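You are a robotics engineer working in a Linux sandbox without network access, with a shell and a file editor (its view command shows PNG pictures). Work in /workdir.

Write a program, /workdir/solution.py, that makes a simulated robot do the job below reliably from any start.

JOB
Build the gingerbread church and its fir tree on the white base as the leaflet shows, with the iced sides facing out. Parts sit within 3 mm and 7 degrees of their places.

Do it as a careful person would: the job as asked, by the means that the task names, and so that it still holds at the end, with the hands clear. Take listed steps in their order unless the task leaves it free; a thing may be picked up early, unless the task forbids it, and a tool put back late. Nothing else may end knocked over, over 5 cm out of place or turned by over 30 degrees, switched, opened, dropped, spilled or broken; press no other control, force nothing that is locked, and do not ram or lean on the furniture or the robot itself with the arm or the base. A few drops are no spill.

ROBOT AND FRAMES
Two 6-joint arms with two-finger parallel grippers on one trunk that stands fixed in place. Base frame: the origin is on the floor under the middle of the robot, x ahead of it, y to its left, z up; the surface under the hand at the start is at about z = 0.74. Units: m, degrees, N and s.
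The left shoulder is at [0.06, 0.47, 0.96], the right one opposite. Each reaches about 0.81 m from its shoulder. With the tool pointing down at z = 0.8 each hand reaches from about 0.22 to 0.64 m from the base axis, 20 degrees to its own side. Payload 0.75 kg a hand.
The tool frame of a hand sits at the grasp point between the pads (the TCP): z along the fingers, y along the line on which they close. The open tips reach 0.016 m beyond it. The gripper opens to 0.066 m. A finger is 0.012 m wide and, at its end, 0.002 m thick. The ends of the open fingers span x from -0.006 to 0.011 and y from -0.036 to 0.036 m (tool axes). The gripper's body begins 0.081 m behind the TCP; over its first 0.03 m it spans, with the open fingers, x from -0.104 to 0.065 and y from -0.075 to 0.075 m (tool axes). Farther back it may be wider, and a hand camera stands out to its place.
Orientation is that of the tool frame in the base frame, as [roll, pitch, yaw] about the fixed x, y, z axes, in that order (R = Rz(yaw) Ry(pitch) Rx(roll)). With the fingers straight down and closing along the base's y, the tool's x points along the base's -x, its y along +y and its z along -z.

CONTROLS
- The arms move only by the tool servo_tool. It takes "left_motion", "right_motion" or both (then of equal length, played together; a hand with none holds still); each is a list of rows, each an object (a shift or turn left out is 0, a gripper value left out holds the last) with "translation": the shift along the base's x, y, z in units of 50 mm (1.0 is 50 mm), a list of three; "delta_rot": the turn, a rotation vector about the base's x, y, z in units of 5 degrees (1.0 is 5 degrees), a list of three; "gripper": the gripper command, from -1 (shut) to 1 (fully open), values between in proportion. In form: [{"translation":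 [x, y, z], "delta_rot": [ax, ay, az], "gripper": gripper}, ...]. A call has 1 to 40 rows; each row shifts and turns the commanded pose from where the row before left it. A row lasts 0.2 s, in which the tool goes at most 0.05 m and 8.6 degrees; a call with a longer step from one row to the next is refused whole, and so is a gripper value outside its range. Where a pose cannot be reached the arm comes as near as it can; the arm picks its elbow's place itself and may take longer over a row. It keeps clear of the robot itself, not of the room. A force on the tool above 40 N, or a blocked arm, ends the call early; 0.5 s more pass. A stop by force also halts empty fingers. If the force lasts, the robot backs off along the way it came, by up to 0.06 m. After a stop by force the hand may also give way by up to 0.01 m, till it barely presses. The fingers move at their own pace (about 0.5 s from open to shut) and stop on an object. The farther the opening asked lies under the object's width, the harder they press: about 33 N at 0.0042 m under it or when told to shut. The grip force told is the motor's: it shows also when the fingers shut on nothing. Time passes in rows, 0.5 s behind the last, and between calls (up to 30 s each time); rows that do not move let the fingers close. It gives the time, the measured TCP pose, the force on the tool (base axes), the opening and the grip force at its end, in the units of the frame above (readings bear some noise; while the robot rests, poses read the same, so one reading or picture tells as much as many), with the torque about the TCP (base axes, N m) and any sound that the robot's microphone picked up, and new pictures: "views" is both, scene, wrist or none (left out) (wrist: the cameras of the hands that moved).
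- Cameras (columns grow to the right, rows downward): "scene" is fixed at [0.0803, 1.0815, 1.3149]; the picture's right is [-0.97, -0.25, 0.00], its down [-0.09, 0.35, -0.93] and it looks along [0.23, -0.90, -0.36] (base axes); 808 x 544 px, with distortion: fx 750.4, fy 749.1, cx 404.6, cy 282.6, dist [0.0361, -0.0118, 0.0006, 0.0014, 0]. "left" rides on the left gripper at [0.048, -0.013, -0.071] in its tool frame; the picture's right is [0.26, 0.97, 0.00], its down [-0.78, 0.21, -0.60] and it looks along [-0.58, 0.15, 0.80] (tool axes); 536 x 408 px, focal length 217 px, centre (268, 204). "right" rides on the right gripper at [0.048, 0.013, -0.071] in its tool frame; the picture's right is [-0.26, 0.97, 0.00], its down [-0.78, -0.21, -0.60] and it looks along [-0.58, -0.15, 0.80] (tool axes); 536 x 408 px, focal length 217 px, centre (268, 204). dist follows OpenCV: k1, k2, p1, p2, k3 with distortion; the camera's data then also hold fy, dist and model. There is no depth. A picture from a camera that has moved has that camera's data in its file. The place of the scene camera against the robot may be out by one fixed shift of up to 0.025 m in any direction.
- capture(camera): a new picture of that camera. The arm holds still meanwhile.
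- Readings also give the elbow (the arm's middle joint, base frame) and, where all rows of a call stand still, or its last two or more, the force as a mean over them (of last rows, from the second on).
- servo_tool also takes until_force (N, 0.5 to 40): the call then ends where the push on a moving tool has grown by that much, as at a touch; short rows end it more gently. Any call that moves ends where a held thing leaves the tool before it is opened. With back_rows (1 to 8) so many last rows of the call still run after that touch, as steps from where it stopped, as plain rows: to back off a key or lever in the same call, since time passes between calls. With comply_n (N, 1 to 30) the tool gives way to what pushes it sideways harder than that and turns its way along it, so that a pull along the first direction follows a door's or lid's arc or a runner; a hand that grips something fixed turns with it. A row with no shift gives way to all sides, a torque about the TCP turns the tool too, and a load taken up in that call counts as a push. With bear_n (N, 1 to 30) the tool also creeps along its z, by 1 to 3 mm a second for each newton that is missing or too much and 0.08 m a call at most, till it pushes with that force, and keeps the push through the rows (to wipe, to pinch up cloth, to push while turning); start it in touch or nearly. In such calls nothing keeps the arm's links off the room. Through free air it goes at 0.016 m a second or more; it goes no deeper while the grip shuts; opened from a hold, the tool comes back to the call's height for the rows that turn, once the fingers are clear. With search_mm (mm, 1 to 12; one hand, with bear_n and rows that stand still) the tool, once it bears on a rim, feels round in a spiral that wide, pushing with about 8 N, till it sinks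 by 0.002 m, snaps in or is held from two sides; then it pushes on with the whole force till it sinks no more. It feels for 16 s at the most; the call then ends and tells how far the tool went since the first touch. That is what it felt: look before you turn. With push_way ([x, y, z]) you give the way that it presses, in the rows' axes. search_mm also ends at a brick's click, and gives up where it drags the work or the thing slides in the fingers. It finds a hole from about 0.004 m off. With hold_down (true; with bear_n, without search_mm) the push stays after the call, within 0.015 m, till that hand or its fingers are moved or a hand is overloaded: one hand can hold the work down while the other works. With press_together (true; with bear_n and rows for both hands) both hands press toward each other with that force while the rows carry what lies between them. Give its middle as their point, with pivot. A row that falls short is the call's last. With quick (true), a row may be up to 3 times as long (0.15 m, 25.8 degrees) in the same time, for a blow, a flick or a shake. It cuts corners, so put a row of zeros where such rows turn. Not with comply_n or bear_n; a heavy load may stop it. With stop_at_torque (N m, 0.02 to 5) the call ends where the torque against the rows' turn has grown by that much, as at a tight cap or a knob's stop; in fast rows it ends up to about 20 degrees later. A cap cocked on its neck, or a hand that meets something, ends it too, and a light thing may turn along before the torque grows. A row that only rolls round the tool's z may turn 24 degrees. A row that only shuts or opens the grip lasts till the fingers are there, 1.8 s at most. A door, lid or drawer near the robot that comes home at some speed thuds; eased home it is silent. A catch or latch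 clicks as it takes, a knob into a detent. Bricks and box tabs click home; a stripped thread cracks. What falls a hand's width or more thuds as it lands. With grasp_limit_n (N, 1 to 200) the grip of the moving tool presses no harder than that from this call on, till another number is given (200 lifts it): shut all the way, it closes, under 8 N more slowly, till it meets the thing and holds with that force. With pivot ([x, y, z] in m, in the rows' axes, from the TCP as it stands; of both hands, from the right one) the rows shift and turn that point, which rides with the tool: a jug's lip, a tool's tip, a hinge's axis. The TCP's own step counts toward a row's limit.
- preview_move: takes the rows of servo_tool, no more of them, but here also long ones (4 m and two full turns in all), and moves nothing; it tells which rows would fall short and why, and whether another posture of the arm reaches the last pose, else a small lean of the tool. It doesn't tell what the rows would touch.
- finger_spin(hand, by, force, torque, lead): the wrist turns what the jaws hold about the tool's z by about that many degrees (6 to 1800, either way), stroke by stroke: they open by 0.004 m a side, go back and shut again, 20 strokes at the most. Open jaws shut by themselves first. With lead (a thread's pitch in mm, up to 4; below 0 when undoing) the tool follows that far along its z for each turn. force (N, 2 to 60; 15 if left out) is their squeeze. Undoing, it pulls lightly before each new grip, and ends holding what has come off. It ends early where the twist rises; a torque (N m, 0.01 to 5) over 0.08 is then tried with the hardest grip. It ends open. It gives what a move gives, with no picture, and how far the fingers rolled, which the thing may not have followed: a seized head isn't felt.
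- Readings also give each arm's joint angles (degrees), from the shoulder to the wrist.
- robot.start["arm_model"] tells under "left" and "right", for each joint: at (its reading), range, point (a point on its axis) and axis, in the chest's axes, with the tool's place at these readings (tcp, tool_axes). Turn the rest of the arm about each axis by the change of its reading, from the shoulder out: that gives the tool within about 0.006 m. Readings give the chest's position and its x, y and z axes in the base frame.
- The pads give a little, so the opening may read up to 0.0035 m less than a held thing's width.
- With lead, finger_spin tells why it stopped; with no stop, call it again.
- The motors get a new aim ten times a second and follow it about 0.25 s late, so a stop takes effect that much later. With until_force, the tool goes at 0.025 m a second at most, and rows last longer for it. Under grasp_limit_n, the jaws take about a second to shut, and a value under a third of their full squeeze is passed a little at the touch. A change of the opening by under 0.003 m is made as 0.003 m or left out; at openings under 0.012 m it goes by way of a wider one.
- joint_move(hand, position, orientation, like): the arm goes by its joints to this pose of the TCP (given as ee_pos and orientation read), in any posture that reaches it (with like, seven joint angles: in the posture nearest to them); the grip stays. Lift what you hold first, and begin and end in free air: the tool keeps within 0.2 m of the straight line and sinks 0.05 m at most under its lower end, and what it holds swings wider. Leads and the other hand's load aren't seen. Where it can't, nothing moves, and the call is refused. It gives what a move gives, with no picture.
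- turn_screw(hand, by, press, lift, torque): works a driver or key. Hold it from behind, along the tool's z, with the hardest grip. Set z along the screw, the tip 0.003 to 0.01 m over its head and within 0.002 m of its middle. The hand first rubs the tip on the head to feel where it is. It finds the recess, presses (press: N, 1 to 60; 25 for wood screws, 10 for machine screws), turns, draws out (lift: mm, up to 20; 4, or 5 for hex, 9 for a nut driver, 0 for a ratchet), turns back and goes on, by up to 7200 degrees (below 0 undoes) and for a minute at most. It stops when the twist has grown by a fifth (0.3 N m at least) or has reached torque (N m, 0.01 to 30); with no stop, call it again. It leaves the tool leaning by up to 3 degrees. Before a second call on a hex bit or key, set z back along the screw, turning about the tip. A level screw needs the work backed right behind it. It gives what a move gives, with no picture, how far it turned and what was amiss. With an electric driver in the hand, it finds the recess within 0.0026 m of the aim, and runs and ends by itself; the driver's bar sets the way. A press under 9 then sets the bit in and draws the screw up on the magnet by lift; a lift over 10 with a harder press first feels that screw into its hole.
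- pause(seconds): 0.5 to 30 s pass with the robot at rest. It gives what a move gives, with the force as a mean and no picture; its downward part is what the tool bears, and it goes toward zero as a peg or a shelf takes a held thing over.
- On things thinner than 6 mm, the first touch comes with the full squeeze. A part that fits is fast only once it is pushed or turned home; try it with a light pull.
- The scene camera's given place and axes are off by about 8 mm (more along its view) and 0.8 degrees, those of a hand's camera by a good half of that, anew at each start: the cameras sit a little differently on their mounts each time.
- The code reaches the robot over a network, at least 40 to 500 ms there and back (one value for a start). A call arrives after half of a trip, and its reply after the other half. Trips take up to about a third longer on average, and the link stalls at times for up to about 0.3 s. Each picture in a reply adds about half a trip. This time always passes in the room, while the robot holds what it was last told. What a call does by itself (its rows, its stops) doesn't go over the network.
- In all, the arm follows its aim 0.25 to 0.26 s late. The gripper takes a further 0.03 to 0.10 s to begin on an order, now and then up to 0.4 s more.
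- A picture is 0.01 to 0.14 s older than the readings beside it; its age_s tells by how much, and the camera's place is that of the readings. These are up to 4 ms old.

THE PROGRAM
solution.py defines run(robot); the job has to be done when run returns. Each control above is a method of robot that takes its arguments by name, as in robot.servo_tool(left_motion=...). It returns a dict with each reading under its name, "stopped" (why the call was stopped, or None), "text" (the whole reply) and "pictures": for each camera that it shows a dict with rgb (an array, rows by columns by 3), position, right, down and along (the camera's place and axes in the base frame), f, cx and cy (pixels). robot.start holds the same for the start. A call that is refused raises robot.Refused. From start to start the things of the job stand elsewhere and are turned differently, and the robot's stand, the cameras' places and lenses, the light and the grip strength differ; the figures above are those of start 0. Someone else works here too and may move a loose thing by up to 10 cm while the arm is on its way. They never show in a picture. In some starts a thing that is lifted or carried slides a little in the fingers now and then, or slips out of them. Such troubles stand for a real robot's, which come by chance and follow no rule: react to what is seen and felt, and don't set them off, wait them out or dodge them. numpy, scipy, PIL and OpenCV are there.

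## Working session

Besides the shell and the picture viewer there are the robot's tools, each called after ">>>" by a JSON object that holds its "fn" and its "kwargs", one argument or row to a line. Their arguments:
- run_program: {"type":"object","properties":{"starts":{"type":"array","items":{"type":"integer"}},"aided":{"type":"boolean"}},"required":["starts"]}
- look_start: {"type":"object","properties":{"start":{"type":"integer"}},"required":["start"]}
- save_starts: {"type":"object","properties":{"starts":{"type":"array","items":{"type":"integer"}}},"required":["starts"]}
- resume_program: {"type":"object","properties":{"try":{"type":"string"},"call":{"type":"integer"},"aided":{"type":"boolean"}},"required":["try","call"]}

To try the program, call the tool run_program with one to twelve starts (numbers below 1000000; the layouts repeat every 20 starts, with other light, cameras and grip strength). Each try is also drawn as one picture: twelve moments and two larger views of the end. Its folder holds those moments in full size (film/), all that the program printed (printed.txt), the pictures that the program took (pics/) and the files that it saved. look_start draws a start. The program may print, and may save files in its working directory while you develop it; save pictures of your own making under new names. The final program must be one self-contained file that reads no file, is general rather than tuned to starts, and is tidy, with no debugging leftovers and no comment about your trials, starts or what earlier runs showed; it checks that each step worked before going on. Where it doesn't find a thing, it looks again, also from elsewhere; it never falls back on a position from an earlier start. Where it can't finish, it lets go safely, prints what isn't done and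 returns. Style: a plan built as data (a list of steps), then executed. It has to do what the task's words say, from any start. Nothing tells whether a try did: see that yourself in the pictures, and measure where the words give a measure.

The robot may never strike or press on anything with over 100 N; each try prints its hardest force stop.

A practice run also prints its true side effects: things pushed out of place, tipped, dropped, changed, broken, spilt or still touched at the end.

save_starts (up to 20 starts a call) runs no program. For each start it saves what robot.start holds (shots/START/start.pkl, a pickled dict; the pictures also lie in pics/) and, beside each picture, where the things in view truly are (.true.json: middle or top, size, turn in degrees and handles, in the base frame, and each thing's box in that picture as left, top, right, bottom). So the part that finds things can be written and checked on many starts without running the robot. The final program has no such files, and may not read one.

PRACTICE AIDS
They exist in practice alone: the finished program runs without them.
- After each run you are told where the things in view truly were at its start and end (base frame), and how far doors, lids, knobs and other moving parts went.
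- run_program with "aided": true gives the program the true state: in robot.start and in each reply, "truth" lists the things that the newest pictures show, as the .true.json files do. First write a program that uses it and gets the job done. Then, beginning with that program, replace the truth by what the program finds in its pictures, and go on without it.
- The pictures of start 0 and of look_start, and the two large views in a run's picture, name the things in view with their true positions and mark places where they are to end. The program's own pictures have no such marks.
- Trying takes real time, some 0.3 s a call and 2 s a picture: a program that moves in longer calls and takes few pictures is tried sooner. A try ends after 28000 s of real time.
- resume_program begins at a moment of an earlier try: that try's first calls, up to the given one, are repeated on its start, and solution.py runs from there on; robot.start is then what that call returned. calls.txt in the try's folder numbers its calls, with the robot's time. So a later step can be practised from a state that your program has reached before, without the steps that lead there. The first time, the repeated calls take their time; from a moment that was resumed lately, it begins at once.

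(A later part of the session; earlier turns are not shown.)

```bash
cd /workdir && cat dev/stub.py; echo ----; cat solution.py | head -20; echo ----; cat dev/s.sh; echo ----; cat dev/harness.py; echo; cat dev/lg.sh
```

```text
import sys; sys.path.insert(0,'/workdir/dev')
from harness import go
def run(robot): go(robot)
----
import sys; sys.path.insert(0,'/workdir/dev')
from harness import go
def run(robot): go(robot)
----
for d in /workdir/runs/$1_*; do echo $d; grep -E "PLACED|TROUBLE|STOP|Error|transfer.*->|EVENT" $d/out.txt | cut -c1-170; tail -2 $d/out.txt; done
----
from common import *
from l_main import *
import l_main,a_geom,e_shapes,h_arm,traceback,copyreg,glob
SHAPES=[s for s in vars(e_shapes).values() if isinstance(s,Shape)]; SHAPES+=[s.stand for s in SHAPES if s.stand]
def shape_no(k): return SHAPES[k]
copyreg.pickle(Shape,lambda s:(shape_no,(SHAPES.index(s),)))
def fmt(x):
    if isinstance(x,Transfer):
        g=lambda g:g and '%s t%.0f'%(np.round(apply(g.tool,PAD)),np.arccos(np.clip(-g.tool[2,2],-1,1))/DEG)
        return '%.1f %s %s %s'%(x.cost,x.part.name,x.arm.hand,g(x.grip))+('' if x.meeting is None else ' -> %s %s at %s'%(x.taker.hand,g(x.second),np.round(x.meeting[:3,3])))
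    if isinstance(x,np.ndarray): return e6(x) if x.shape==(6,) else str(np.round(x,1))
    if isinstance(x,tuple): return ' '.join(map(fmt,x))
    return '%.2f'%x if isinstance(x,float) else str(x)
class Counted:
    def __init__(s,robot): s.r,s.n,s.start,s.last,s.Refused=robot,0,robot.start,robot.start,getattr(robot,'Refused',KeyError)
    def __getattr__(s,k):
        f=getattr(s.r,k)
        def g(**kw): s.n+=1; s.last=f(**kw); return s.last
        return g
class Log:
    def __init__(s,robot):
        s.robot,s.k,s.out,s.t0=robot,0,open('out.txt','w',buffering=1),time.time(); HOOK[0]=s.p; HOOK[1]=s.m; s.mv=open('moves.pkl','wb',buffering=0); os.makedirs('L',exist_ok=True)
        study=Arm.study
        def logged(a,*x): study(a,*x); s.shot(a,*x)
        Arm.study=logged
    def p(s,*a): print(s.robot.n,*map(fmt,a),file=s.out)
    def m(s,a,n,pace,touching): pickle.dump((s.robot.n,a.hand,n,pace,touching,a.wanted,a.q,a.aim,a.lead,0,a.force,a.reply['time']),s.mv)
    def shot(s,a,near=None):
        w=a.world; near=near or a.held or min([t for t in w.things if t.shape in GRIPS] or w.things,key=lambda t:norm(apply(t.pose,t.shape.boxes[-1,0])-apply(a.pose,(0,0,30))))
        pickle.dump(dict(hand=a.hand,view=a.view,cam=a.camera.pose,things=[(t.shape,t.pose) for t in w.things],q=a.q,opening=a.opening,truth=a.reply.get('truth'),focus=w.things.index(near) if near in w.things else 0,n=s.robot.n),open('L/%03d.pkl'%s.k,'wb'))
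        s.p('#%d'%s.k,a.hand[0],'t%.0f/%.0f'%(a.reply['time'],time.time()-s.t0),near.name,near.edges,near.match,int(near.area),float(near.alike),'|',*w.said); s.k+=1
    def save(s,arms,i):
        for a in arms: a.robot=None
        pickle.dump((arms,i,s.robot.n),open('state%02d.pkl'%i,'wb'))
        for a in arms: a.robot=s.robot
def dropper(log,R):
    move=Arm.move; S=dict(armed=False)
    def patched(a,path=(),opening=None,look=None,pace=1.0,**k):
        if S['armed'] and a.held and len(path) and pace==1.0:
            S['armed']=False; stops=between([a.wanted,*path],20); n=int(R.uniform(.1,.65)*len(stops))+1
            rows=a.rows(stops[:n],1.0)[:38]; g=2*(a.grip.width-a.grip.bite)/WIDEST-1; rows[max(0,len(rows)-4)]['gripper']=min(1,g+.3)
            a.read(a.robot.servo_tool(**{a.hand+'_motion':rows+[{},{'gripper':g}]})); a.wanted=a.q; part,a.held=a.held,None
            log.p('EVENT drop',part.name,part.pose[:3,3]); raise Lost(part,'was dropped')
        return move(a,path,opening,look,pace,**k)
    Arm.move=patched
    return S
def go(robot,resume=None,last=16,drops=(),skip=()):
    robot=Counted(robot); log=Log(robot)
    D=dropper(log,np.random.default_rng(int(robot.start['left_ee_pos'][0]*1e4))); gone=[]
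    l_main.unfinished=lambda w:[s for s in unfinished(w) if not any(s is g for g in gone)]
    def step(arms,mishaps):
        w=arms[0].world; i=[s is (l_main.unfinished(w) or PLAN[-1:])[0] for s in PLAN].index(True)
        if not mishaps: log.save(arms,i); log.p('STEP',i,PLAN[i].shape.name)
        if drops:
            w.spots=[]
            if not mishaps: D['armed']=i in drops
            if len(mishaps)>=4 or i in skip or sum('nowhere' in str(m) for m in mishaps):
                log.p('EVENT skip',i); get_clear(arms)
                for a in arms:
                    if a.held:
                        with suppress(Trouble): put_away(a)
                    if a.held: p=a.held; a.held=None; a.move(opening=60,rest=2); w.things.remove(p)
                w.missing.clear(); mishaps.clear(); gone.append(PLAN[i])
                if not l_main.unfinished(w): raise SystemExit
                return step(arms,mishaps)
        if i>=last or (last==0 and w.missing): raise SystemExit
    HOOK[2]=step
    try:
        if resume:
            arms,first,robot.n=pickle.load(open(resume,'rb')); it=iter(arms)
            for a in arms: a.robot=robot
            l_main.World=lambda:arms[0].world; l_main.Arm=lambda *a:next(it); l_main.take_stock=lambda *a:0
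        l_main.run(robot)
    except SystemExit: pass
    except Exception: traceback.print_exc(file=log.out)

awk -v a=$2 -v b=$3 '$1>=a && $1<=b' /workdir/runs/$1/out.txt | grep -E '^[0-9]' | cut -c1-${4:-170}
```

>>> {"fn": "run_program", "kwargs": {
  "starts": [33,45],
  "aided": true
}}

```text
start 33: the program ran to its end; ended at 1237 s after 486 calls; force stops 0; side effects: none; picture: runs/023_start33/film.png
truly, at the start (base frame, m): gingerbread gable wall middle [0.58, -0.32, 0.802], turned -90.0 degrees; gingerbread gable wall middle [0.58, -0.465, 0.802], turned -90.0 degrees; gingerbread long wall middle [0.49, -0.335, 0.785], turned -90.0 degrees; gingerbread long wall middle [0.49, -0.475, 0.785], turned -90.0 degrees; gingerbread narrow tower wall middle [0.58, 0.29, 0.813], turned -90.0 degrees; gingerbread narrow tower wall middle [0.58, 0.205, 0.813], turned -90.0 degrees; gingerbread wide tower wall middle [0.58, 0.115, 0.813], turned -90.0 degrees; gingerbread wide tower wall middle [0.475, 0.275, 0.813], turned -90.0 degrees; gingerbread spire foot middle [0.475, 0.12, 0.779], turned -90.0 degrees; gingerbread spire top middle [0.475, 0.195, 0.804], turned -90.0 degrees; gingerbread fir tree foot middle [0.365, 0.16, 0.777], turned -90.0 degrees; gingerbread fir tree top middle [0.365, 0.26, 0.787], turned -90.0 degrees; gingerbread roof middle [0.35, -0.2, 0.762], turned -90.0 degrees; gingerbread roof middle [0.35, -0.01, 0.762], turned -90.0 degrees; peppermint stick middle [0.345, -0.43, 0.763], turned -90.0 degrees; gingerbread tower lid middle [0.408, -0.449, 0.757], turned 142.0 degrees
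truly, at the end (base frame, m): gingerbread gable wall middle [0.511, -0.219, 0.808], turned 0.0 degrees; gingerbread gable wall middle [0.511, -0.097, 0.808], turned 180.0 degrees; gingerbread long wall middle [0.469, -0.159, 0.791], turned -90.0 degrees; gingerbread narrow tower wall middle [0.511, -0.073, 0.819], turned 0.0 degrees; gingerbread narrow tower wall middle [0.511, -0.027, 0.819], turned 180.0 degrees; gingerbread wide tower wall middle [0.485, -0.051, 0.819], turned -90.0 degrees; gingerbread wide tower wall middle [0.537, -0.05, 0.82], turned 90.0 degrees; gingerbread spire foot middle [0.512, -0.051, 0.912], turned 0.0 degrees; gingerbread spire top middle [0.512, -0.052, 0.946], turned -90.0 degrees; gingerbread fir tree foot middle [0.466, 0.012, 0.783], turned 180.0 degrees; gingerbread fir tree top middle [0.466, 0.011, 0.805], turned 90.0 degrees; gingerbread roof middle [0.476, -0.157, 0.85], turned -90.0 degrees; gingerbread roof middle [0.546, -0.157, 0.85], turned -90.0 degrees; peppermint stick middle [0.511, -0.158, 0.867], turned 90.0 degrees; gingerbread tower lid middle [0.512, -0.051, 0.884], turned -90.0 degrees

start 45: the program ran to its end; ended at 1024 s after 405 calls; force stops 0; side effects: none; picture: runs/023_start45/film.png
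truly, at the start (base frame, m): gingerbread gable wall middle [0.58, -0.22, 0.802], turned -90.0 degrees; gingerbread gable wall middle [0.58, -0.365, 0.802], turned -90.0 degrees; gingerbread long wall middle [0.49, -0.235, 0.785], turned -90.0 degrees; gingerbread long wall middle [0.49, -0.375, 0.785], turned -90.0 degrees; gingerbread narrow tower wall middle [0.58, 0.39, 0.813], turned -90.0 degrees; gingerbread narrow tower wall middle [0.58, 0.305, 0.813], turned -90.0 degrees; gingerbread wide tower wall middle [0.58, 0.215, 0.813], turned -90.0 degrees; gingerbread wide tower wall middle [0.475, 0.375, 0.813], turned -90.0 degrees; gingerbread spire foot middle [0.475, 0.22, 0.779], turned -90.0 degrees; gingerbread spire top middle [0.475, 0.295, 0.804], turned -90.0 degrees; gingerbread fir tree foot middle [0.365, 0.26, 0.777], turned -90.0 degrees; gingerbread fir tree top middle [0.365, 0.36, 0.787], turned -90.0 degrees; gingerbread roof middle [0.35, -0.1, 0.762], turned -90.0 degrees; gingerbread roof middle [0.35, 0.09, 0.762], turned -90.0 degrees; peppermint stick middle [0.345, -0.33, 0.763], turned -90.0 degrees; gingerbread tower lid middle [0.408, -0.316, 0.757], turned -141.0 degrees
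truly, at the end (base frame, m): gingerbread gable wall middle [0.51, -0.119, 0.808], turned 0.0 degrees; gingerbread gable wall middle [0.51, 0.003, 0.808], turned 180.0 degrees; gingerbread long wall middle [0.47, -0.058, 0.791], turned -90.0 degrees; gingerbread narrow tower wall middle [0.511, 0.026, 0.82], turned 0.0 degrees; gingerbread narrow tower wall middle [0.511, 0.073, 0.819], turned -180.0 degrees; gingerbread wide tower wall middle [0.485, 0.05, 0.819], turned -90.0 degrees; gingerbread wide tower wall middle [0.537, 0.05, 0.82], turned 90.0 degrees; gingerbread spire foot middle [0.512, 0.048, 0.912], turned 180.0 degrees; gingerbread spire top middle [0.512, 0.048, 0.946], turned -90.0 degrees; gingerbread fir tree foot middle [0.465, 0.112, 0.783], turned 180.0 degrees; gingerbread fir tree top middle [0.465, 0.111, 0.805], turned 90.0 degrees; gingerbread roof middle [0.475, -0.056, 0.85], turned -90.0 degrees; gingerbread roof middle [0.545, -0.059, 0.85], turned -90.0 degrees; peppermint stick middle [0.51, -0.06, 0.867], turned 90.0 degrees; gingerbread tower lid middle [0.512, 0.048, 0.884], turned -90.0 degrees
```

```bash
cd /workdir && bash dev/s.sh 022
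```

```text
/workdir/runs/022_*grep: /workdir/runs/022_*/out.txt: No such file or directory
tail: cannot open '/workdir/runs/022_*/out.txt' for reading: No such file or directory
```

```bash
cd /workdir && bash dev/s.sh 023; ls runs; df -h . | tail -1
```

```text
/workdir/runs/023_start33
33 PLACED gable wall [-0.67 0.09 -0.73 | 0.36 0.58 -0.17] 0.79 0.70
54 PLACED gable wall [-0.06 -0.03 -0.89 | 0.16 -0.64 0.01] 1.11 0.66
80 PLACED long wall [0.42 0.39 -0.03 | 0.27 -0.96 -0.15] 0.28 1.01
121 PLACED long wall [1.22 0.04 -0.91 | 0.57 -0.67 0.12] 1.27 0.88
121 transfer 7.8 narrow tower wall left [ 10.   0. 116.] t0 -> right [-10.   0. 116.] t80 at [282.  -2. 921.]
152 PLACED narrow tower wall [0.39 0.52 -0.37 | 0.10 -0.05 0.25] 0.65 0.28
152 transfer 4.8 narrow tower wall left [-8.  0. 88.] t50 -> right [  0.   0. 108.] t30 at [213.  -6. 903.]
190 PLACED narrow tower wall [-0.71 0.16 -0.62 | 0.09 -0.36 0.13] 1.27 0.39
190 transfer 7.9 wide tower wall left [14.  0. 88.] t40 -> right [  7.   0. 118.] t40 at [195. -28. 898.]
219 PLACED wide tower wall [-0.40 0.30 0.10 | 0.15 -0.21 0.23] 0.65 0.35
240 PLACED wide tower wall [1.22 -0.61 -0.58 | -0.35 0.04 0.74] 1.41 0.81
262 PLACED roof [-0.02 -0.54 0.11 | 0.87 0.11 -0.29] 0.74 0.92
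286 PLACED roof [0.16 0.44 0.06 | -1.04 -0.22 -0.21] 0.68 1.08
315 PLACED peppermint stick [0.40 0.02 3.95 | -0.06 0.37 -0.40] 3.97 0.55
315 TROUBLE the peppermint stick sits 4 mm and 1 degrees off
338 PLACED peppermint stick [-0.41 -0.14 5.31 | 0.53 -0.51 -0.02] 5.33 0.51
338 TROUBLE the peppermint stick sits 5 mm and 1 degrees off
343 STOP False stopped in row 3 (right hand): the held thing left the tool; the commanded pose is now the measured one time: 867.7
358 PLACED peppermint stick [0.52 0.20 0.39 | -1.12 0.32 0.02] 0.68 0.32
381 PLACED tower lid [0.67 1.18 -0.31 | -0.27 0.29 -0.08] 1.44 0.40
407 PLACED fir tree foot [-1.23 0.17 -0.56 | 0.00 -0.08 -0.29] 1.40 0.30
407 transfer 6.3 spire foot left [10.  0. 44.] t10 -> right [ 0.  0. 23.] t60 at [223.  -3. 964.]
436 PLACED spire foot [0.11 -0.34 0.29 | 0.02 -0.99 -0.25] 0.59 1.02
456 PLACED fir tree top [0.35 0.06 -0.52 | 0.28 -0.06 0.15] 0.62 0.33
481 PLACED spire top [0.80 0.24 0.63 | 0.02 -0.03 0.09] 1.02 0.10
485 #179 r t1233/2460 gable wall 765 0.77 5618 0.88 | 0.82
485 over base 7489 0.97 0.78 roof 6598 0.96 0.90 roof 2726 0.88 0.68 tower lid 0 0.00 0.00 peppermint stick 1070 1.00 0.66 fir tree top 215 0.97 0.83 fir tree foot 223 0.98 0.83 spire foot 0 0.00 0.00 spire top 0 0.00 0.00 long wall 37 0.97 0.00 wide tower wall 257 1.00 1.00 long wall 0 0.00 0.00 wide tower wall 300 0.97 0.76 narrow tower wall 26 0.93 0.00 narrow tower wall 688 0.92 0.61 gable wall 5618 0.88 0.77 gable wall 45 0.98 1.00
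/workdir/runs/023_start45
34 PLACED gable wall [0.23 0.51 -0.57 | 0.42 0.24 -0.16] 0.74 0.51
54 PLACED gable wall [0.04 0.07 -0.25 | 0.06 -0.24 -0.12] 0.31 0.27
73 PLACED long wall [1.02 0.10 -1.16 | 1.53 -0.88 1.52] 1.54 2.33
103 PLACED long wall [-0.41 -0.27 -0.24 | -0.51 -0.03 -0.22] 0.50 0.55
128 PLACED narrow tower wall [-0.11 0.84 0.46 | 0.24 -0.39 0.35] 0.91 0.57
144 PLACED narrow tower wall [0.49 -0.48 -0.81 | -0.05 -0.06 0.02] 1.01 0.08
173 PLACED wide tower wall [0.29 0.04 -0.30 | -0.03 -0.30 0.04] 0.31 0.31
196 PLACED wide tower wall [0.17 0.29 -0.36 | 0.15 0.21 -0.07] 0.55 0.27
224 PLACED roof [0.65 -0.49 -0.21 | 0.93 -0.01 -0.07] 0.97 0.94
247 PLACED roof [-1.83 0.37 0.33 | -0.71 0.05 0.01] 1.92 0.71
270 PLACED peppermint stick [-1.66 0.43 0.58 | 1.93 -0.12 0.07] 1.81 0.14
270 transfer 6.8 tower lid right [ 0.  0. 12.] t0 -> left [ 0.  0. 12.] t30 at [348. -55. 749.]
297 TROUBLE the tower lid was not between the fingers
322 PLACED tower lid [-0.01 2.78 0.42 | 0.56 -0.30 -0.16] 2.73 0.65
346 PLACED fir tree foot [0.37 -0.28 -0.19 | -0.00 -0.07 -0.53] 0.48 0.54
362 PLACED spire foot [0.07 1.30 -1.01 | 0.56 -0.47 -0.08] 1.45 0.74
381 PLACED fir tree top [-0.25 -0.32 -0.22 | -0.36 -0.32 -0.82] 0.51 0.95
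400 PLACED spire top [0.95 0.43 0.78 | -0.13 -0.76 -0.31] 0.98 0.83
404 #156 r t1020/2000 gable wall 752 0.81 5623 0.91 | 0.76
404 over base 7632 0.97 0.78 peppermint stick 995 0.99 0.29 roof 6654 0.98 0.81 roof 2479 0.93 0.60 fir tree top 181 0.99 0.85 fir tree foot 226 0.98 0.93 spire top 0 0.00 0.00 spire foot 0 0.00 0.00 wide tower wall 295 0.99 0.66 long wall 33 0.97 0.00 wide tower wall 308 0.85 0.96 narrow tower wall 28 0.72 0.00 narrow tower wall 985 0.96 0.60 long wall 0 0.00 0.00 gable wall 5623 0.91 0.81 gable wall 53 0.87 1.00 tower lid 384 1.00 0.53
002_start3
003_start0
004_start4
005_start1
005_start4
006_start11
006_start4
007_start0
007_start16
008_start0
008_start16
009_start16
009_start8
010_start16
010_start8
011_start16
011_start8
012_start0
012_start13
013_start13
013_start20
014_start13
014_start20
015_start13
015_start20
016_start20
017_start1
017_start12
017_start19
017_start3
018_start1
018_start12
019_start22
019_start32
020_start25
020_start40
021_start23
021_start33
023_start33
023_start45
/dev/vda        252G  5.7G   76G   8% /
```

View /workdir/runs/023_start45/film.png

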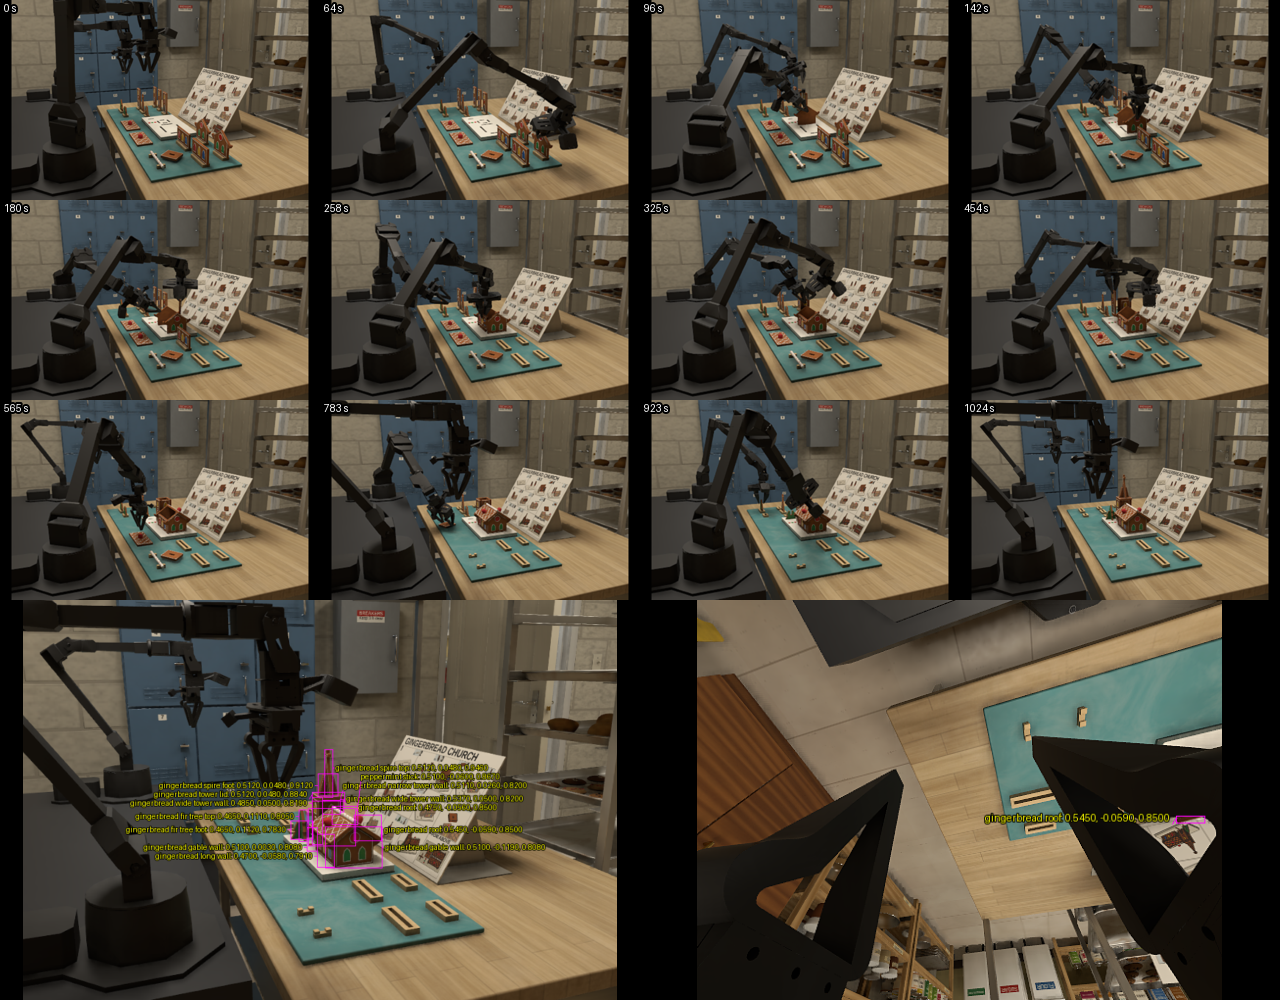

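```bash
cd /workdir && bash dev/lg.sh 023_start33 286 358 190; echo; bash dev/lg.sh 023_start45 270 323 190
```

```text
286 #104 r t700/1356 roof 3184 0.88 25374 0.98 | 0.77
286 PLACED roof [0.16 0.44 0.06 | -1.04 -0.22 -0.21] 0.68 1.08
286 STEP 10 peppermint stick
286 transfer 1.5 peppermint stick right [0. 0. 3.] t10
287 #105 r t704/1363 peppermint stick 461 0.70 4486 0.99 | 0.82 0.70 0.72 0.72
288 #106 r t708/1370 peppermint stick 530 0.50 7164 0.95 | 0.62 0.50 0.49 0.41
288 grasp [-1.20 1.33 1.34 | 0.00 0.41 0.02]
292 shut 1.75 9.30 4.10
293 #107 r t716/1384 peppermint stick 403 0.59 6394 0.96 | 0.87 0.59 0.64
294 #108 r t724/1401 peppermint stick 379 0.66 6522 0.94 | 0.88 0.66 0.65
298 #109 l t740/1433 peppermint stick 250 0.31 2200 0.90 | 0.81 0.00 0.00 0.31 TAKEN [12.47 0.02 11.04 | 0.25 0.48 0.53] 0.11
299 #110 r t745/1443 peppermint stick 247 0.61 5456 0.94 | 0.83 0.61 0.61 0.60
300 #111 r t748/1451 peppermint stick 572 0.18 5370 0.94 | 0.34 0.79 0.18 0.20
300 above [-2.87 -1.14 4.34 | -0.60 0.01 -0.18]
300 line [-2.87 -1.14 -1.66 | -0.60 0.01 -0.18]
303 #112 r t753/1464 peppermint stick 422 0.44 6572 0.94 | 0.52 0.77 0.32 0.17 0.44 TAKEN [-7.33 0.72 -11.44 | 0.79 -3.61 -0.00]
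303 line [11.04 1.44 10.90 | -0.30 -3.28 -0.40]
307 #113 r t760/1481 peppermint stick 415 0.64 6925 0.94 | 0.82 0.50 0.64 TAKEN [-1.58 0.11 -0.30 | 0.47 1.49 0.21] 0.01
307 line [0.86 0.49 1.48 | -0.95 2.95 -0.04]
311 #114 r t767/1497 peppermint stick 406 0.67 6886 0.94 | 0.82 0.67 0.67
311 line [0.06 1.00 0.28 | 0.19 0.23 0.11]
314 #115 r t774/1516 peppermint stick 453 0.71 4533 0.99 | 0.83 0.71 0.73 0.70
315 #116 l t777/1523 peppermint stick 239 0.29 2322 0.98 | 0.81 0.29 0.33 0.03
315 PLACED peppermint stick [0.40 0.02 3.95 | -0.06 0.37 -0.40] 3.97 0.55
315 TROUBLE the peppermint stick sits 4 mm and 1 degrees off
315 transfer 1.8 peppermint stick right [0. 0. 3.] t10
316 #117 r t786/1535 peppermint stick 430 0.75 4272 0.97 | 0.89 0.50 0.75 TAKEN [1.11 -0.34 -1.81 | 2.21 -2.50 0.08] 0.64
317 #118 r t791/1543 peppermint stick 489 0.75 7295 0.95 | 0.76 0.75 0.79 0.57
317 grasp [0.41 -0.61 2.51 | -0.99 3.01 -0.12]
319 shut 1.75 8.70 12.20
320 #119 r t799/1560 peppermint stick 359 0.52 6397 0.93 | 0.49 0.59 0.52 0.54 0.57
321 #120 r t804/1571 peppermint stick 351 0.74 6499 0.93 | 0.76 0.74 0.80 0.80
324 #121 l t810/1585 peppermint stick 205 0.47 2241 0.97 | 0.57 0.01 0.47 TAKEN [-0.83 -0.01 -2.57 | 0.02 0.16 0.13] 0.41 0.12
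325 #122 r t814/1595 peppermint stick 326 0.81 6982 0.94 | 0.72 0.67 0.81 TAKEN [0.85 0.31 -3.98 | 0.41 2.91 0.20]
326 #123 l t817/1604 peppermint stick 239 0.02 2261 0.95 | 0.61 0.02 0.00 0.12 0.04
327 #124 r t822/1617 peppermint stick 416 0.74 6802 0.93 | 0.61 0.25 0.74 TAKEN [0.69 -0.29 3.76 | 0.98 -4.03 -0.57] 0.74 0.38
327 above [-0.38 0.36 4.64 | 1.71 4.17 -0.06]
327 line [-0.38 0.36 -1.36 | 1.71 4.17 -0.06]
331 #125 r t830/1640 peppermint stick 386 0.70 6715 0.93 | 0.65 0.70 0.69 0.22
331 line [-0.90 -0.43 0.13 | 0.21 0.05 -0.21]
334 #126 r t836/1653 peppermint stick 385 0.70 6408 0.93 | 0.69 0.70 0.67 0.31
334 line [-0.32 -0.24 0.17 | 0.10 0.08 -0.15]
337 #127 r t843/1668 peppermint stick 377 0.67 4274 0.98 | 0.77 0.67 0.68 0.38
338 #128 l t846/1675 peppermint stick 279 0.05 2433 0.98 | 0.65 0.05 0.02 0.26
338 PLACED peppermint stick [-0.41 -0.14 5.31 | 0.53 -0.51 -0.02] 5.33 0.51
338 TROUBLE the peppermint stick sits 5 mm and 1 degrees off
338 transfer 2.9 peppermint stick right [0. 0. 3.] t50
339 #129 r t856/1690 peppermint stick 436 0.80 3484 1.00 | 0.83 0.62 0.80 TAKEN [-2.58 0.12 -1.73 | -3.61 -0.75 -0.01] 0.78
340 #130 r t861/1699 peppermint stick 578 0.63 7122 0.96 | 0.66 0.63 0.65 0.24
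340 grasp [-0.03 -1.68 0.41 | -0.22 -1.39 -0.27]
343 STOP False stopped in row 3 (right hand): the held thing left the tool; the commanded pose is now the measured one time: 867.7
343 shut 1.75 9.60 1.70
345 shut 2.12 9.30 4.20
346 #131 r t872/1722 peppermint stick 401 0.42 5937 0.96 | 0.81 0.42 0.45
347 #132 r t876/1730 peppermint stick 419 0.45 6199 0.97 | 0.72 0.45 0.45
350 #133 l t882/1743 peppermint stick 117 0.01 2183 0.96 | 0.66 0.01 0.00 0.11 0.11
351 #134 r t886/1752 peppermint stick 465 0.45 6010 0.97 | 0.67 0.45 0.36 0.28
351 above [0.99 -0.19 5.41 | -0.31 -0.05 -0.24]
351 line [0.99 -0.19 -0.59 | -0.31 -0.05 -0.24]
355 #135 r t892/1765 peppermint stick 481 0.49 6132 0.97 | 0.78 0.49 0.41 0.39
355 line [0.05 -0.08 0.00 | -0.01 0.08 -0.16]
358 #136 r t898/1778 peppermint stick 412 0.83 3178 1.00 | 0.86 0.70 0.83 TAKEN [0.27 -0.20 -4.71 | 0.26 -1.32 0.01] 0.83
358 PLACED peppermint stick [0.52 0.20 0.39 | -1.12 0.32 0.02] 0.68 0.32
358 STEP 11 tower lid
358 transfer 2.4 tower lid right [ 0.  0. 12.] t30

270 #105 l t674/1320 peppermint stick 249 0.04 2002 0.93 | 0.77 0.04 0.01 0.02 0.00
270 PLACED peppermint stick [-1.66 0.43 0.58 | 1.93 -0.12 0.07] 1.81 0.14
270 STEP 11 tower lid
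270 transfer 6.8 tower lid right [ 0.  0. 12.] t0 -> left [ 0.  0. 12.] t30 at [348. -55. 749.]
271 #106 r t682/1332 tower lid 986 0.57 10751 0.99 | 0.78 0.57 0.64
272 #107 r t685/1337 tower lid 1199 0.44 18315 0.99 | 0.70 0.44 0.44
272 grasp [-0.21 -0.42 0.83 | -0.19 0.39 0.02]
273 shut 5.50 55.40 16.20
274 #108 r t690/1348 tower lid 1164 0.37 17645 0.99 | 0.74 0.37 0.46 0.46
276 #109 r t703/1371 tower lid 1116 0.41 17648 0.99 | 0.75 0.41 0.42
278 hover [-0.1  0.  -0.7] [ 4.7  7.6 -1. ]
279 peck 0 [ 0. -0.] [0.84 2.25 -0.16 | 0.38 -0.16 0.08] 0.50 [-2.8 -4.2  3. ] 16.20
280 #110 r t710/1384 tower lid 1048 0.43 17550 0.99 | 0.75 0.43 0.41
280 seen [0.98 1.99 -0.15 | 0.42 -0.23 0.08]
283 #111 r t716/1398 tower lid 974 0.61 10833 0.99 | 0.72 0.61 0.61
285 #112 l t726/1412 tower lid 920 0.76 10996 0.99 | 0.59 0.00 0.00 0.76 TAKEN [-9.63 52.07 0.01 | -0.07 -0.19 0.30] 0.76
286 #113 l t730/1420 tower lid 1249 0.36 19541 0.95 | 0.12 0.08 0.05 0.00 0.00 0.36 TAKEN [-8.55 42.39 0.14 | -0.00 0.04 -0.19] 0.36
286 grasp [6.59 -42.70 0.12 | -0.04 0.39 0.41]
290 shut 5.50 53.20 1.10
292 shut 7.15 51.00 0.50
294 shut 8.80 49.10 0.40
296 shut 10.45 47.30 0.10
297 TROUBLE the tower lid was not between the fingers
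298 #114 l t749/1466 tower lid 1028 0.00 14141 0.16 | 0.15 0.11 0.08
299 #115 r t756/1473 roof 0 0.00 0 0.00 | 0.84
300 #116 l t758/1477 wide tower wall 135 0.59 423 1.00 | 0.82
302 #117 l t766/1487 fir tree foot 168 0.99 606 1.00 | 0.83
303 #118 l t768/1490 wide tower wall 75 1.00 248 1.00 | 0.85
303 seen tower lid [338.5  85.8 767.1] [ 0.1 -0.  -1. ] -365 0.03 -370 0.03 -214 0.20 -214 0.20
303 seen tower lid [337.   83.9 749.3] [ 0. -0.  1.] 726 0.91 727 0.91
303 transfer 2.5 tower lid left [ 0.  0. 12.] t30
304 #119 l t779/1510 tower lid 931 0.71 10534 0.98 | 0.82 0.71 0.73
305 #120 l t783/1516 tower lid 1142 0.68 18514 0.98 | 0.82 0.68 0.72
305 grasp [0.02 -0.76 1.04 | -0.03 -0.10 -0.03]
306 shut 5.50 55.40 14.90
308 shut 5.94 55.20 17.50
309 #121 l t791/1533 tower lid 1091 0.61 17604 0.98 | 0.85 0.24 0.61 TAKEN [-1.03 -0.21 -0.56 | -0.46 0.02 0.15] 0.61 0.61
310 #122 l t796/1544 tower lid 1029 0.59 17648 0.99 | 0.71 0.59 0.58
313 #123 r t804/1561 tower lid 175 0.59 1449 0.96 | 0.80 0.59 0.63 0.61
313 above [1.38 0.14 16.54 | 0.14 -0.22 -0.35]
314 hover [-0.2 -1.2  0.1] [-2.3  1.7  2.3]
315 peck 0 [ 0. -0.] [-0.60 0.13 3.10 | 0.04 0.28 -0.04] 3.50 [ 2.  -2.7  3. ] 17.10
316 peck 0 [ 0. -0.] [-0.10 0.45 1.69 | 0.14 0.10 -0.06] -0.40 [ 1.9 -2.4  3.5] 17.40
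317 peck 0 [ 0. -0.] [-0.07 1.27 0.90 | 0.23 0.11 -0.17] -2.50 [-0.1 -1.5  6.2] 17.00
318 #124 r t812/1577 tower lid 151 0.57 1331 0.97 | 0.81 0.57 0.53 0.59
318 seen [-0.05 1.80 0.45 | 0.42 -0.01 -0.16]
321 #125 l t818/1596 tower lid 881 0.67 11739 0.99 | 0.66 0.67 0.69
322 #126 r t821/1601 tower lid 355 0.66 2819 0.99 | 0.81 0.66 0.62
322 PLACED tower lid [-0.01 2.78 0.42 | 0.56 -0.30 -0.16] 2.73 0.65
322 STEP 12 fir tree foot
322 transfer 1.2 fir tree foot left [12.  0. 40.] t20
323 #127 l t828/1610 fir tree foot 360 0.62 2041 0.98 | 0.74 0.62 0.68 0.69
```

```bash
cd /workdir && cat src/e_shapes.py; cat dev/v.py dev/ev.py
```

```text
from d_match import *  # DEV

# ---------------------------------------------------------------- the shapes of the kit
# A standing part's frame is at the middle of its lower edge: x along it, z up, the icing towards -y.

BROWN, WHITE, TEAL, WOOD = (150, 85, 45), (215, 213, 205), (90, 125, 120), (180, 155, 112)
RED, GREEN, YELLOW, BLUE = (175, 30, 35), (40, 115, 50), (190, 150, 20), (40, 85, 160)
CHOCOLATE, SHADOW, FIR = (58, 42, 38), (130, 128, 122), (58, 102, 58)
THICK, SLOT, TAB = 7.7, 8.7, 12.0  # a plate's thickness, a slot's width, a tab's height
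BASE_TOP = 18.0
FLOOR = BASE_TOP - TAB


def rectangle(width, height, x=0.0, y=0.0):
    return np.array([[-1, -1], [1, -1], [1, 1], [-1, 1]]) * [width / 2, height / 2] + [x, y]


def circle(radius, x=0.0, y=0.0):
    angles = np.arange(16) * np.pi / 8
    return np.c_[np.cos(angles), np.sin(angles)] * radius + [x, y]


def mirrored(*half):
    half = np.array(half, float)
    return np.vstack([half, (half[half[:, 0] > 0] * [-1, 1])[::-1]])


def arch(half, sill, spring, tip, x=0.0):
    return mirrored((half, sill), (half, spring), (0.74 * half, 0.44 * spring + 0.56 * tip), (0, tip)) + [x, 0]


def tabbed(tab, *rest):
    return mirrored((tab / 2, 0), (tab / 2, TAB), (rest[0][0], TAB), *rest)


def inset(loop, by):
    runs = np.roll(loop, -1, 0) - loop
    inward = runs[:, ::-1] * [-1, 1] / np.linalg.norm(runs, axis=1)[:, None]
    before = np.roll(inward, 1, 0)
    return loop + by * (inward + before) / np.maximum(1 + (inward * before).sum(1), 0.4)[:, None]


def lifted(loop, z):
    return np.c_[loop, np.full(len(loop), z)]


def band(lower, upper, colour, rounded=False):
    corners = zip(lower, np.roll(lower, -1, 0), np.roll(upper, -1, 0), upper)
    return [Face([quad], colour, rounded) for quad in corners]


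def slab(outline, bottom, top, colour, side=None, pockets=(), floor=0.0, inside=None):
    faces = [Face([lifted(outline, top)] + [lifted(p[::-1], top) for p in pockets], colour),
             Face([lifted(outline[::-1], bottom)], colour)]
    faces += band(lifted(outline, bottom), lifted(outline, top), side or colour)
    for pocket in pockets:
        faces += band(lifted(pocket[::-1], floor), lifted(pocket[::-1], top), inside)
        faces.append(Face([lifted(pocket, floor)], inside))
    return faces


def lathed(profile, colour):
    rings = [lifted(circle(radius), z) for radius, z in profile]
    ends = [Face([rings[-1]], colour, True), Face([rings[0][::-1]], colour, True)]
    return [face for lower, upper in zip(rings, rings[1:]) for face in band(lower, upper, colour, True)] + ends


def piping(loop, z, height):
    """A line of white icing along a loop."""
    outer, inner = inset(loop, -0.65), inset(loop, 0.65)[::-1]
    sides = [band(lifted(edge, z), lifted(edge, z + height), WHITE) for edge in (outer, inner)]
    return [Face([lifted(outer, z + height), lifted(inner, z + height)], WHITE, True), *sides[0], *sides[1]]


def moved(faces, frame):
    return [Face([apply(frame, loop) for loop in f.loops], f.colour, f.rounded) for f in faces]


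def plate(outline, border=None, windows=(), green_above=None, both_sides=False):
    half = THICK / 2
    lines = ([] if border is None else [border]) + [loop for loop, _ in windows]
    patches = windows if green_above is None else [(inset(outline[outline[:, 1] >= green_above], 0.8), FIR)]
    icing = [face for loop in lines for face in piping(loop, half, 0.25 if both_sides else 0.7)]
    icing += [Face([lifted(loop, half + 0.3)], colour) for loop, colour in patches]
    if both_sides:
        icing += moved(icing, pose(rotation=ry(np.pi)))
    return moved(slab(outline, -half, half, BROWN) + icing, pose(rotation=rx(np.pi / 2)))


def wall(width, height, tab, *windows):
    border = mirrored((width / 2 - 2.9, 15.5), (width / 2 - 2.9, height - 2.5))
    return plate(tabbed(tab, (width / 2, height)), border, windows)


def lattice(z):
    """The roof's border and its crossing lines of icing."""
    faces = piping(rectangle(138, 58), z, 1.1)
    for middle, slope in product(np.arange(-84, 85, 28), (-1, 1)):
        low, high = np.clip([middle - 29, middle + 29], -69, 69)
        bead = slab(rectangle((high - low) * np.sqrt(2), 1.3), 0, 1.1, WHITE)
        faces += moved(bead[0:5:2], at((low + high) / 2, slope * ((low + high) / 2 - middle), z, 45 * slope))
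    return faces


def upright(*bands):
    """Boxes (middle, half size) around a plate, from (half width, bottom, top)."""
    return [((0, 0, (low + high) / 2), (half, 4.5, (high - low) / 2)) for half, low, high in bands]


class Shape:
    """How a thing looks, the boxes that enclose it, the stand that it comes on, and if it has a front."""

    def __init__(self, name, faces, boxes, stand=None, raised=0.0, sided=False):
        self.name, self.mesh, self.boxes = name, Mesh(faces), np.array(boxes, float)
        self.stand, self.raised, self.sided = stand, raised, sided
        self.size = np.maximum(np.ptp(self.mesh.tails, axis=0), 1)
        self.middle = self.mesh.tails.min(0) + self.size / 2


def holder(tab, height=TAB):
    faces = slab(rectangle(tab + 13.8, 28), 0, height, WOOD, (125, 115, 80),
                 [rectangle(tab + 1.2, SLOT)], 0.1, (80, 62, 40))
    return Shape("holder", faces, [((0, 0, height / 2), (tab / 2 + 7, 14, height / 2))])


NAVE, TOWER, TREE = 58.0, -50.0, (-112.0, -45.0)  # where they stand on the base
BASE_SLOTS = [rectangle(SLOT, 31.1, *TREE)] + [slot for k in (-1, 1) for slot in (
    rectangle(SLOT, 57.1, NAVE + 61 * k), rectangle(81.1, SLOT, NAVE, 41 * k),
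    rectangle(SLOT, 25.1, TOWER + 23 * k), rectangle(37.1, SLOT, TOWER, 26 * k))]

MAT = Shape("mat", [Face([lifted(rectangle(1400, 2000), 0)], TEAL)], [((0, 0, -50), (700, 1000, 50))])
BASE = Shape(
    "base",
    slab(rectangle(300, 170), 0, BASE_TOP, WHITE, (150, 160, 155), BASE_SLOTS, FLOOR, SHADOW)
    + [Face([lifted(circle(6.1, TOWER, -43 - 15 * k), BASE_TOP + 0.5)], colour)
       for k, colour in enumerate((RED, GREEN, RED))],
    [((0, 0, 9), (150, 85, 9))], sided=True)
GABLE = Shape(
    "gable wall",
    plate(tabbed(56, (44.9, 50.8), (59.2, 58), (65.8, 67.4), (60.2, 70), (54.8, 64.8), (0, 104)),
          mirrored((42.1, 15.5), (42.1, 70.9), (0, 100.4)),
          [(circle(12, 0, 76.6), RED)] + [(arch(8, 24.5, 41, 54.5, x), GREEN) for x in (-18, 18)]),
    upright((28, 0, 12), (45, 12, 78), (66, 52, 70), (30, 78, 90), (13, 90, 102)), holder(56), sided=True)
LONG_WALL = Shape(
    "long wall",
    wall(112, 70, 80, *[(arch(9, 25.4, 43.1, 58.4, x), colour) for x, colour in ((-33, RED), (0, YELLOW), (33, BLUE))]),
    upright((40, 0, 12), (56, 12, 70)), holder(80), sided=True)
NARROW_WALL = Shape(
    "narrow tower wall",
    wall(42, 127, 24, (arch(8.1, 90.5, 104.4, 117.6), YELLOW), (arch(4.9, 37.5, 57, 65.4), BLUE)),
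    upright((12, 0, 12), (21, 12, 127)), holder(24), sided=True)
WIDE_WALL = Shape(
    "wide tower wall",
    wall(54, 127, 36, (arch(8.1, 90.5, 104.4, 117.6), YELLOW), (circle(6.5, 0, 75.7), RED),
         (arch(13, 17.5, 38.5, 60.5), CHOCOLATE)),
    upright((18, 0, 12), (27, 12, 127)), holder(36), sided=True)
ROOF = Shape(
    "roof",
    slab(rectangle(146, 66), 0, 8, BROWN) + lattice(8)
    + lathed([(10.4, 8), (9.8, 18), (8, 23), (3.8, 25)], RED),
    [((0, 0, 4), (73, 33, 4)), ((0, 0, 16), (8, 8, 9))])
STICK = Shape(
    "peppermint stick",
    moved(lathed([(5, -65), (5, 65)], WHITE), pose(rotation=ry(np.pi / 2))),
    [((0, 0, 0), (65, 4.5, 4.5))],
    Shape("cradle", [face for x in (-45, 45) for face in slab(rectangle(10, 30, x), 0, 12.7, WOOD, (125, 115, 80))],
          [((x, 0, 6.5), (5, 15, 6.5)) for x in (-45, 45)]), raised=13.0)
LID = Shape(
    "tower lid",
    slab(rectangle(57.5, 63.5), 7, 15, BROWN, None, [rectangle(SLOT, 21.1)], 7, (105, 60, 38))
    + piping(rectangle(55.4, 61.4), 15, 0.5) + slab(rectangle(36, 42), 0, 7, BROWN),
    [((0, 0, 11), (29, 32, 4)), ((0, 0, 3.5), (18, 21, 3.5))])
TREE_FOOT = Shape(
    "fir tree foot",
    plate(mirrored((15, 0), (15, 12), (29, 12), (15.5, 33.5), (23.6, 33.5), (12.4, 55), (4.7, 55), (4.7, 34.5)),
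          green_above=TAB, both_sides=True),
    upright((15, 0, 12), (29, 12, 22), (23, 22, 42), (17, 42, 55)), holder(30))
TREE_TOP = Shape(
    "fir tree top",
    plate(mirrored((4.7, 23.5), (4.7, 0), (29, 0), (15.5, 21.5), (23.6, 21.5), (12.2, 43.5), (17.6, 43.5), (0, 74)),
          green_above=0, both_sides=True),
    upright((29, 0, 10), (23, 10, 30), (17, 30, 54), (9, 54, 74)), holder(58))
SPIRE_FOOT = Shape(
    "spire foot",
    plate(mirrored((10, 0), (10, 7.5), (25, 7.5), (12.3, 57.5), (4.6, 57.5), (4.6, 32.6)),
          mirrored((22.4, 10), (10.9, 56), (6.3, 56), (6.3, 31.2)), both_sides=True),
    upright((10, 0, 7.5), (25, 7.5, 30), (19, 30, 57.5)), holder(20, 7.5))
SPIRE_TOP = Shape(
    "spire top",
    plate(mirrored((4.5, 26.6), (4.5, 0), (25, 0), (3.9, 81.2), (3.9, 92.3), (11.8, 92.3), (11.8, 100),
                   (3.9, 100), (3.9, 109)),
          mirrored((6.4, 27.6), (6.4, 2), (22.5, 2), (2, 82), (2, 94.3), (9.9, 94.3), (9.9, 98.4),
                   (2, 98.4), (2, 107.1)), both_sides=True),
    upright((25, 0, 25), (19, 25, 55), (12, 55, 109)), holder(50))
"""v.py RUN [-3] ids: overlays of logged looks"""
from harness import *
def load(run,i): return pickle.load(open(glob.glob(f'/workdir/runs/{run}')[0]+'/L/%03d.pkl'%i,'rb'))
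class T:
    def __init__(s,sh,p): s.shape,s.pose=sh,p
if __name__=='__main__':
    a=sys.argv[2:]; three='-3' in a; ims=[]; run=sys.argv[1]
    for i in a:
        if i=='-3': continue
        if '_' in i: run=i; continue
        r=load(run,int(i)); v=r['view']; B=[(s.mesh,p) for s,p in r['things']]
        if three:
            d=Drawing(v.lens,r['cam'],B,3); m=Matches(v.rgb,v.hidden,v.lens,r['cam'],B,2,1,3,6000)
            im=v.rgb.copy(); good=(m.score>.62)&(np.abs(m.miss)<.6); p=np.rint(m.seen).astype(int); im[p[:,1],p[:,0]]=np.where(good[:,None],[0,255,0],np.where((m.score>.62)[:,None],[255,255,0],[255,0,255]))
            ims+=[v.rgb,d.rgb.astype(np.uint8),im]
        else: ims.append(overlay(v,r['cam'],[T(*t) for t in r['things']]))
    mont(ims,cols=3)
"""ev.py RUN name [first last]: estimate minus truth, against the base, per look"""
from v import *
def centre(sh):
    t=sh.mesh.tails; c=(t.min(0)+t.max(0))/2
    if sh.stand: c[1]=0
    return c
def errs(run,i,name):
    r=load(run,i); s=int(glob.glob(f'/workdir/runs/{run}')[0].split('start')[-1]); o=OFF[s%20]; Bt=at(460+o[0],-50+o[1],750,-90)
    B=[p for sh,p in r['things'] if sh is BASE][0]; out=[]
    for t in r['truth'] or []:
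        if name not in t['name']: continue
        c=apply(inv(Bt),np.array(t['centre'])*1000)
        e=min([apply(inv(B)@p,centre(sh))-c for sh,p in r['things'] if sh.name in t['name']],key=norm)
        out.append((c,e,t.get('yaw'),t.get('tilt')))
    return r,out
if __name__=='__main__':
    run,name=sys.argv[1:3]
    for i in range(int(sys.argv[3]),int(sys.argv[4])+1):
        r,out=errs(run,i,name); print(i,r['hand'][0],*['| true %s err %s yaw %s tilt %s'%(np.round(c,1),np.round(e,1),y,t) for c,e,y,t in out])
```

```bash
cd /workdir/dev && python ev.py 023_start45 lid 106 128; python ev.py 023_start33 stick 105 137; python ev.py 023_start33 roof 104 105;  python ev.py 023_start33 roof 115 116; python ev.py 023_start33 roof 136 136
```

```text
106 r | true [ 316. -102.    7.] err [ 0.8 -0.1  0.7] yaw -141.0 tilt 0
107 r | true [ 316. -102.    7.] err [ 0.8 -0.1  0.7] yaw -141.0 tilt 0
108 r | true [ 318. -103.   36.] err [ 0.9  0.3 -0.4] yaw -142.0 tilt 1
109 r | true [  56. -165.   36.] err [ 0.4 -0.4 -0.6] yaw -5.0 tilt 1
110 r | true [  57. -167.    8.] err [ 0.1 -0.  -0.6] yaw -5.0 tilt 1
111 r | true [  57. -167.    7.] err [-0.1  0.1  0.1] yaw -5.0 tilt 0
112 l | true [ -13. -178.    7.] err [17.7  2.   0.1] yaw -5.0 tilt 0
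113 l | true [ -38. -183.   13.] err [ 0.3 -1.2 -5.8] yaw -5.0 tilt 19
114 l | true [ -83. -175.    7.] err [45.3 -9.2  0.2] yaw -63.0 tilt 0
105 r | true [ 330. -165.   13.] err [ 0.2 -0.4  0.4] yaw -90.0 tilt 0
106 r | true [ 330. -165.   13.] err [ 0.2 -0.4  0.4] yaw -90.0 tilt 0
107 r | true [ 328. -162.   43.] err [ 0.6 -0.6  0.6] yaw -90.0 tilt 3
108 r | true [ 68.   2. 152.] err [-0.7  0.   0.7] yaw 90.0 tilt 2
109 l | true [ 60.  -1. 133.] err [-14.4  -0.   -9.2] yaw 90.0 tilt 2
110 r | true [ 60.  -1. 131.] err [-14.2  -0.8  -8.5] yaw 90.0 tilt 2
111 r | true [ 71.   0. 130.] err [-15.9  -1.1  -9.5] yaw 90.0 tilt 2
112 r | true [ 74.   2. 132.] err [-5.  -0.6  1.1] yaw 90.0 tilt 1
113 r | true [ 62.   0. 122.] err [-3.1  0.5  1.7] yaw 90.0 tilt 3
114 r | true [ 60.   1. 121.] err [-1.9 -0.   1.5] yaw 90.0 tilt 1
115 r | true [ 60.   0. 117.] err [-2.5  0.1  4.4] yaw 90.0 tilt 1
116 l | true [ 60.   0. 117.] err [-1.6  0.   3.1] yaw 90.0 tilt 1
117 r | true [ 60.   0. 117.] err [-0.7 -0.3  1.5] yaw 90.0 tilt 1
118 r | true [ 60.   0. 117.] err [ 0.1 -0.1  0.8] yaw 90.0 tilt 1
119 r | true [ 58.  -2. 146.] err [ 3.7  0.1 -1.2] yaw 90.0 tilt 9
120 r | true [ 62.   0. 153.] err [ 4.3 -0.1 -0.9] yaw 90.0 tilt 0
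121 l | true [ 58.   0. 132.] err [ 3.1 -0.6  0.9] yaw 90.0 tilt 1
122 r | true [ 57.   0. 132.] err [ 5.1 -1.3  5. ] yaw 90.0 tilt 1
123 l | true [ 57.   0. 132.] err [ 4.9 -1.6  4.2] yaw 90.0 tilt 1
124 r | true [ 52.   1. 120.] err [ 5.6 -0.6  0.8] yaw 90.0 tilt 3
125 r | true [ 52.   0. 121.] err [ 5.1 -0.4  1.3] yaw 90.0 tilt 3
126 r | true [ 53.   1. 121.] err [ 4.7 -1.2  1.4] yaw 90.0 tilt 3
127 r | true [ 53.   1. 117.] err [ 4.6 -1.2  4.5] yaw 90.0 tilt 2
128 l | true [ 53.   1. 117.] err [ 4.6 -1.1  4.5] yaw 90.0 tilt 2
129 r | true [ 53.   1. 117.] err [ 0.8 -0.7  0.3] yaw 90.0 tilt 2
130 r | true [ 53.   1. 117.] err [ 0.6 -0.8 -0.2] yaw 90.0 tilt 2
131 r | true [ 53.   0. 142.] err [ 0.3 -0.2 -0.2] yaw 90.0 tilt 9
132 r | true [ 67.   1. 151.] err [-0.8 -1.4  0.7] yaw 90.0 tilt 5
133 l | true [ 62.   0. 131.] err [-1.  -0.4  0.4] yaw 89.0 tilt 6
134 r | true [ 59.   0. 121.] err [-0.  -0.2  0.6] yaw 90.0 tilt 5
135 r | true [ 58.   0. 122.] err [ 0.1 -0.1  0.2] yaw 90.0 tilt 5
136 r | true [ 58.   1. 117.] err [ 0.5 -0.8 -0.4] yaw 90.0 tilt 11
137 r | true [ 58.   1. 117.] err [ 0.5 -0.8 -0.4] yaw 90.0 tilt 11
104 r | true [ 58. -35. 100.] err [0.1 0.2 0.6] yaw -90.0 tilt 35 | true [ 58.  35. 100.] err [-0.  -0.2  0.4] yaw -90.0 tilt 35
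105 r | true [ 58. -35. 100.] err [0.1 0.2 0.6] yaw -90.0 tilt 35 | true [ 58.  35. 100.] err [-0.  -0.2  0.4] yaw -90.0 tilt 35
115 r | true [ 58. -35. 100.] err [0.  0.3 0.4] yaw -90.0 tilt 35 | true [ 58.  35. 100.] err [-0.  -0.1  0.3] yaw -90.0 tilt 35
116 l | true [ 58. -35. 100.] err [-0.   0.3  0.4] yaw -90.0 tilt 35 | true [ 58.  35. 100.] err [-0.  -0.1  0.3] yaw -90.0 tilt 35
136 r | true [ 57. -34. 100.] err [ 0.4 -0.6  0.3] yaw -90.0 tilt 35 | true [ 57.  36. 100.] err [ 0.6 -1.   0.3] yaw -90.0 tilt 35Traceback (most recent call last):
  File "/workdir/dev/ev.py", line 19, in <module>
    r,out=errs(run,i,name); print(i,r['hand'][0],*['| true %s err %s yaw %s tilt %s'%(np.round(c,1),np.round(e,1),y,t) for c,e,y,t in out])
          ~~~~^^^^^^^^^^^^
  File "/workdir/dev/ev.py", line 13, in errs
    e=min([apply(inv(B)@p,centre(sh))-c for sh,p in r['things'] if sh.name in t['name']],key=norm)
ValueError: min() iterable argument is empty
```

```bash
cd /workdir/dev && python v.py 023_start33 109 111 114 115 116 127 128 135 136
```

```text
(no output)
```

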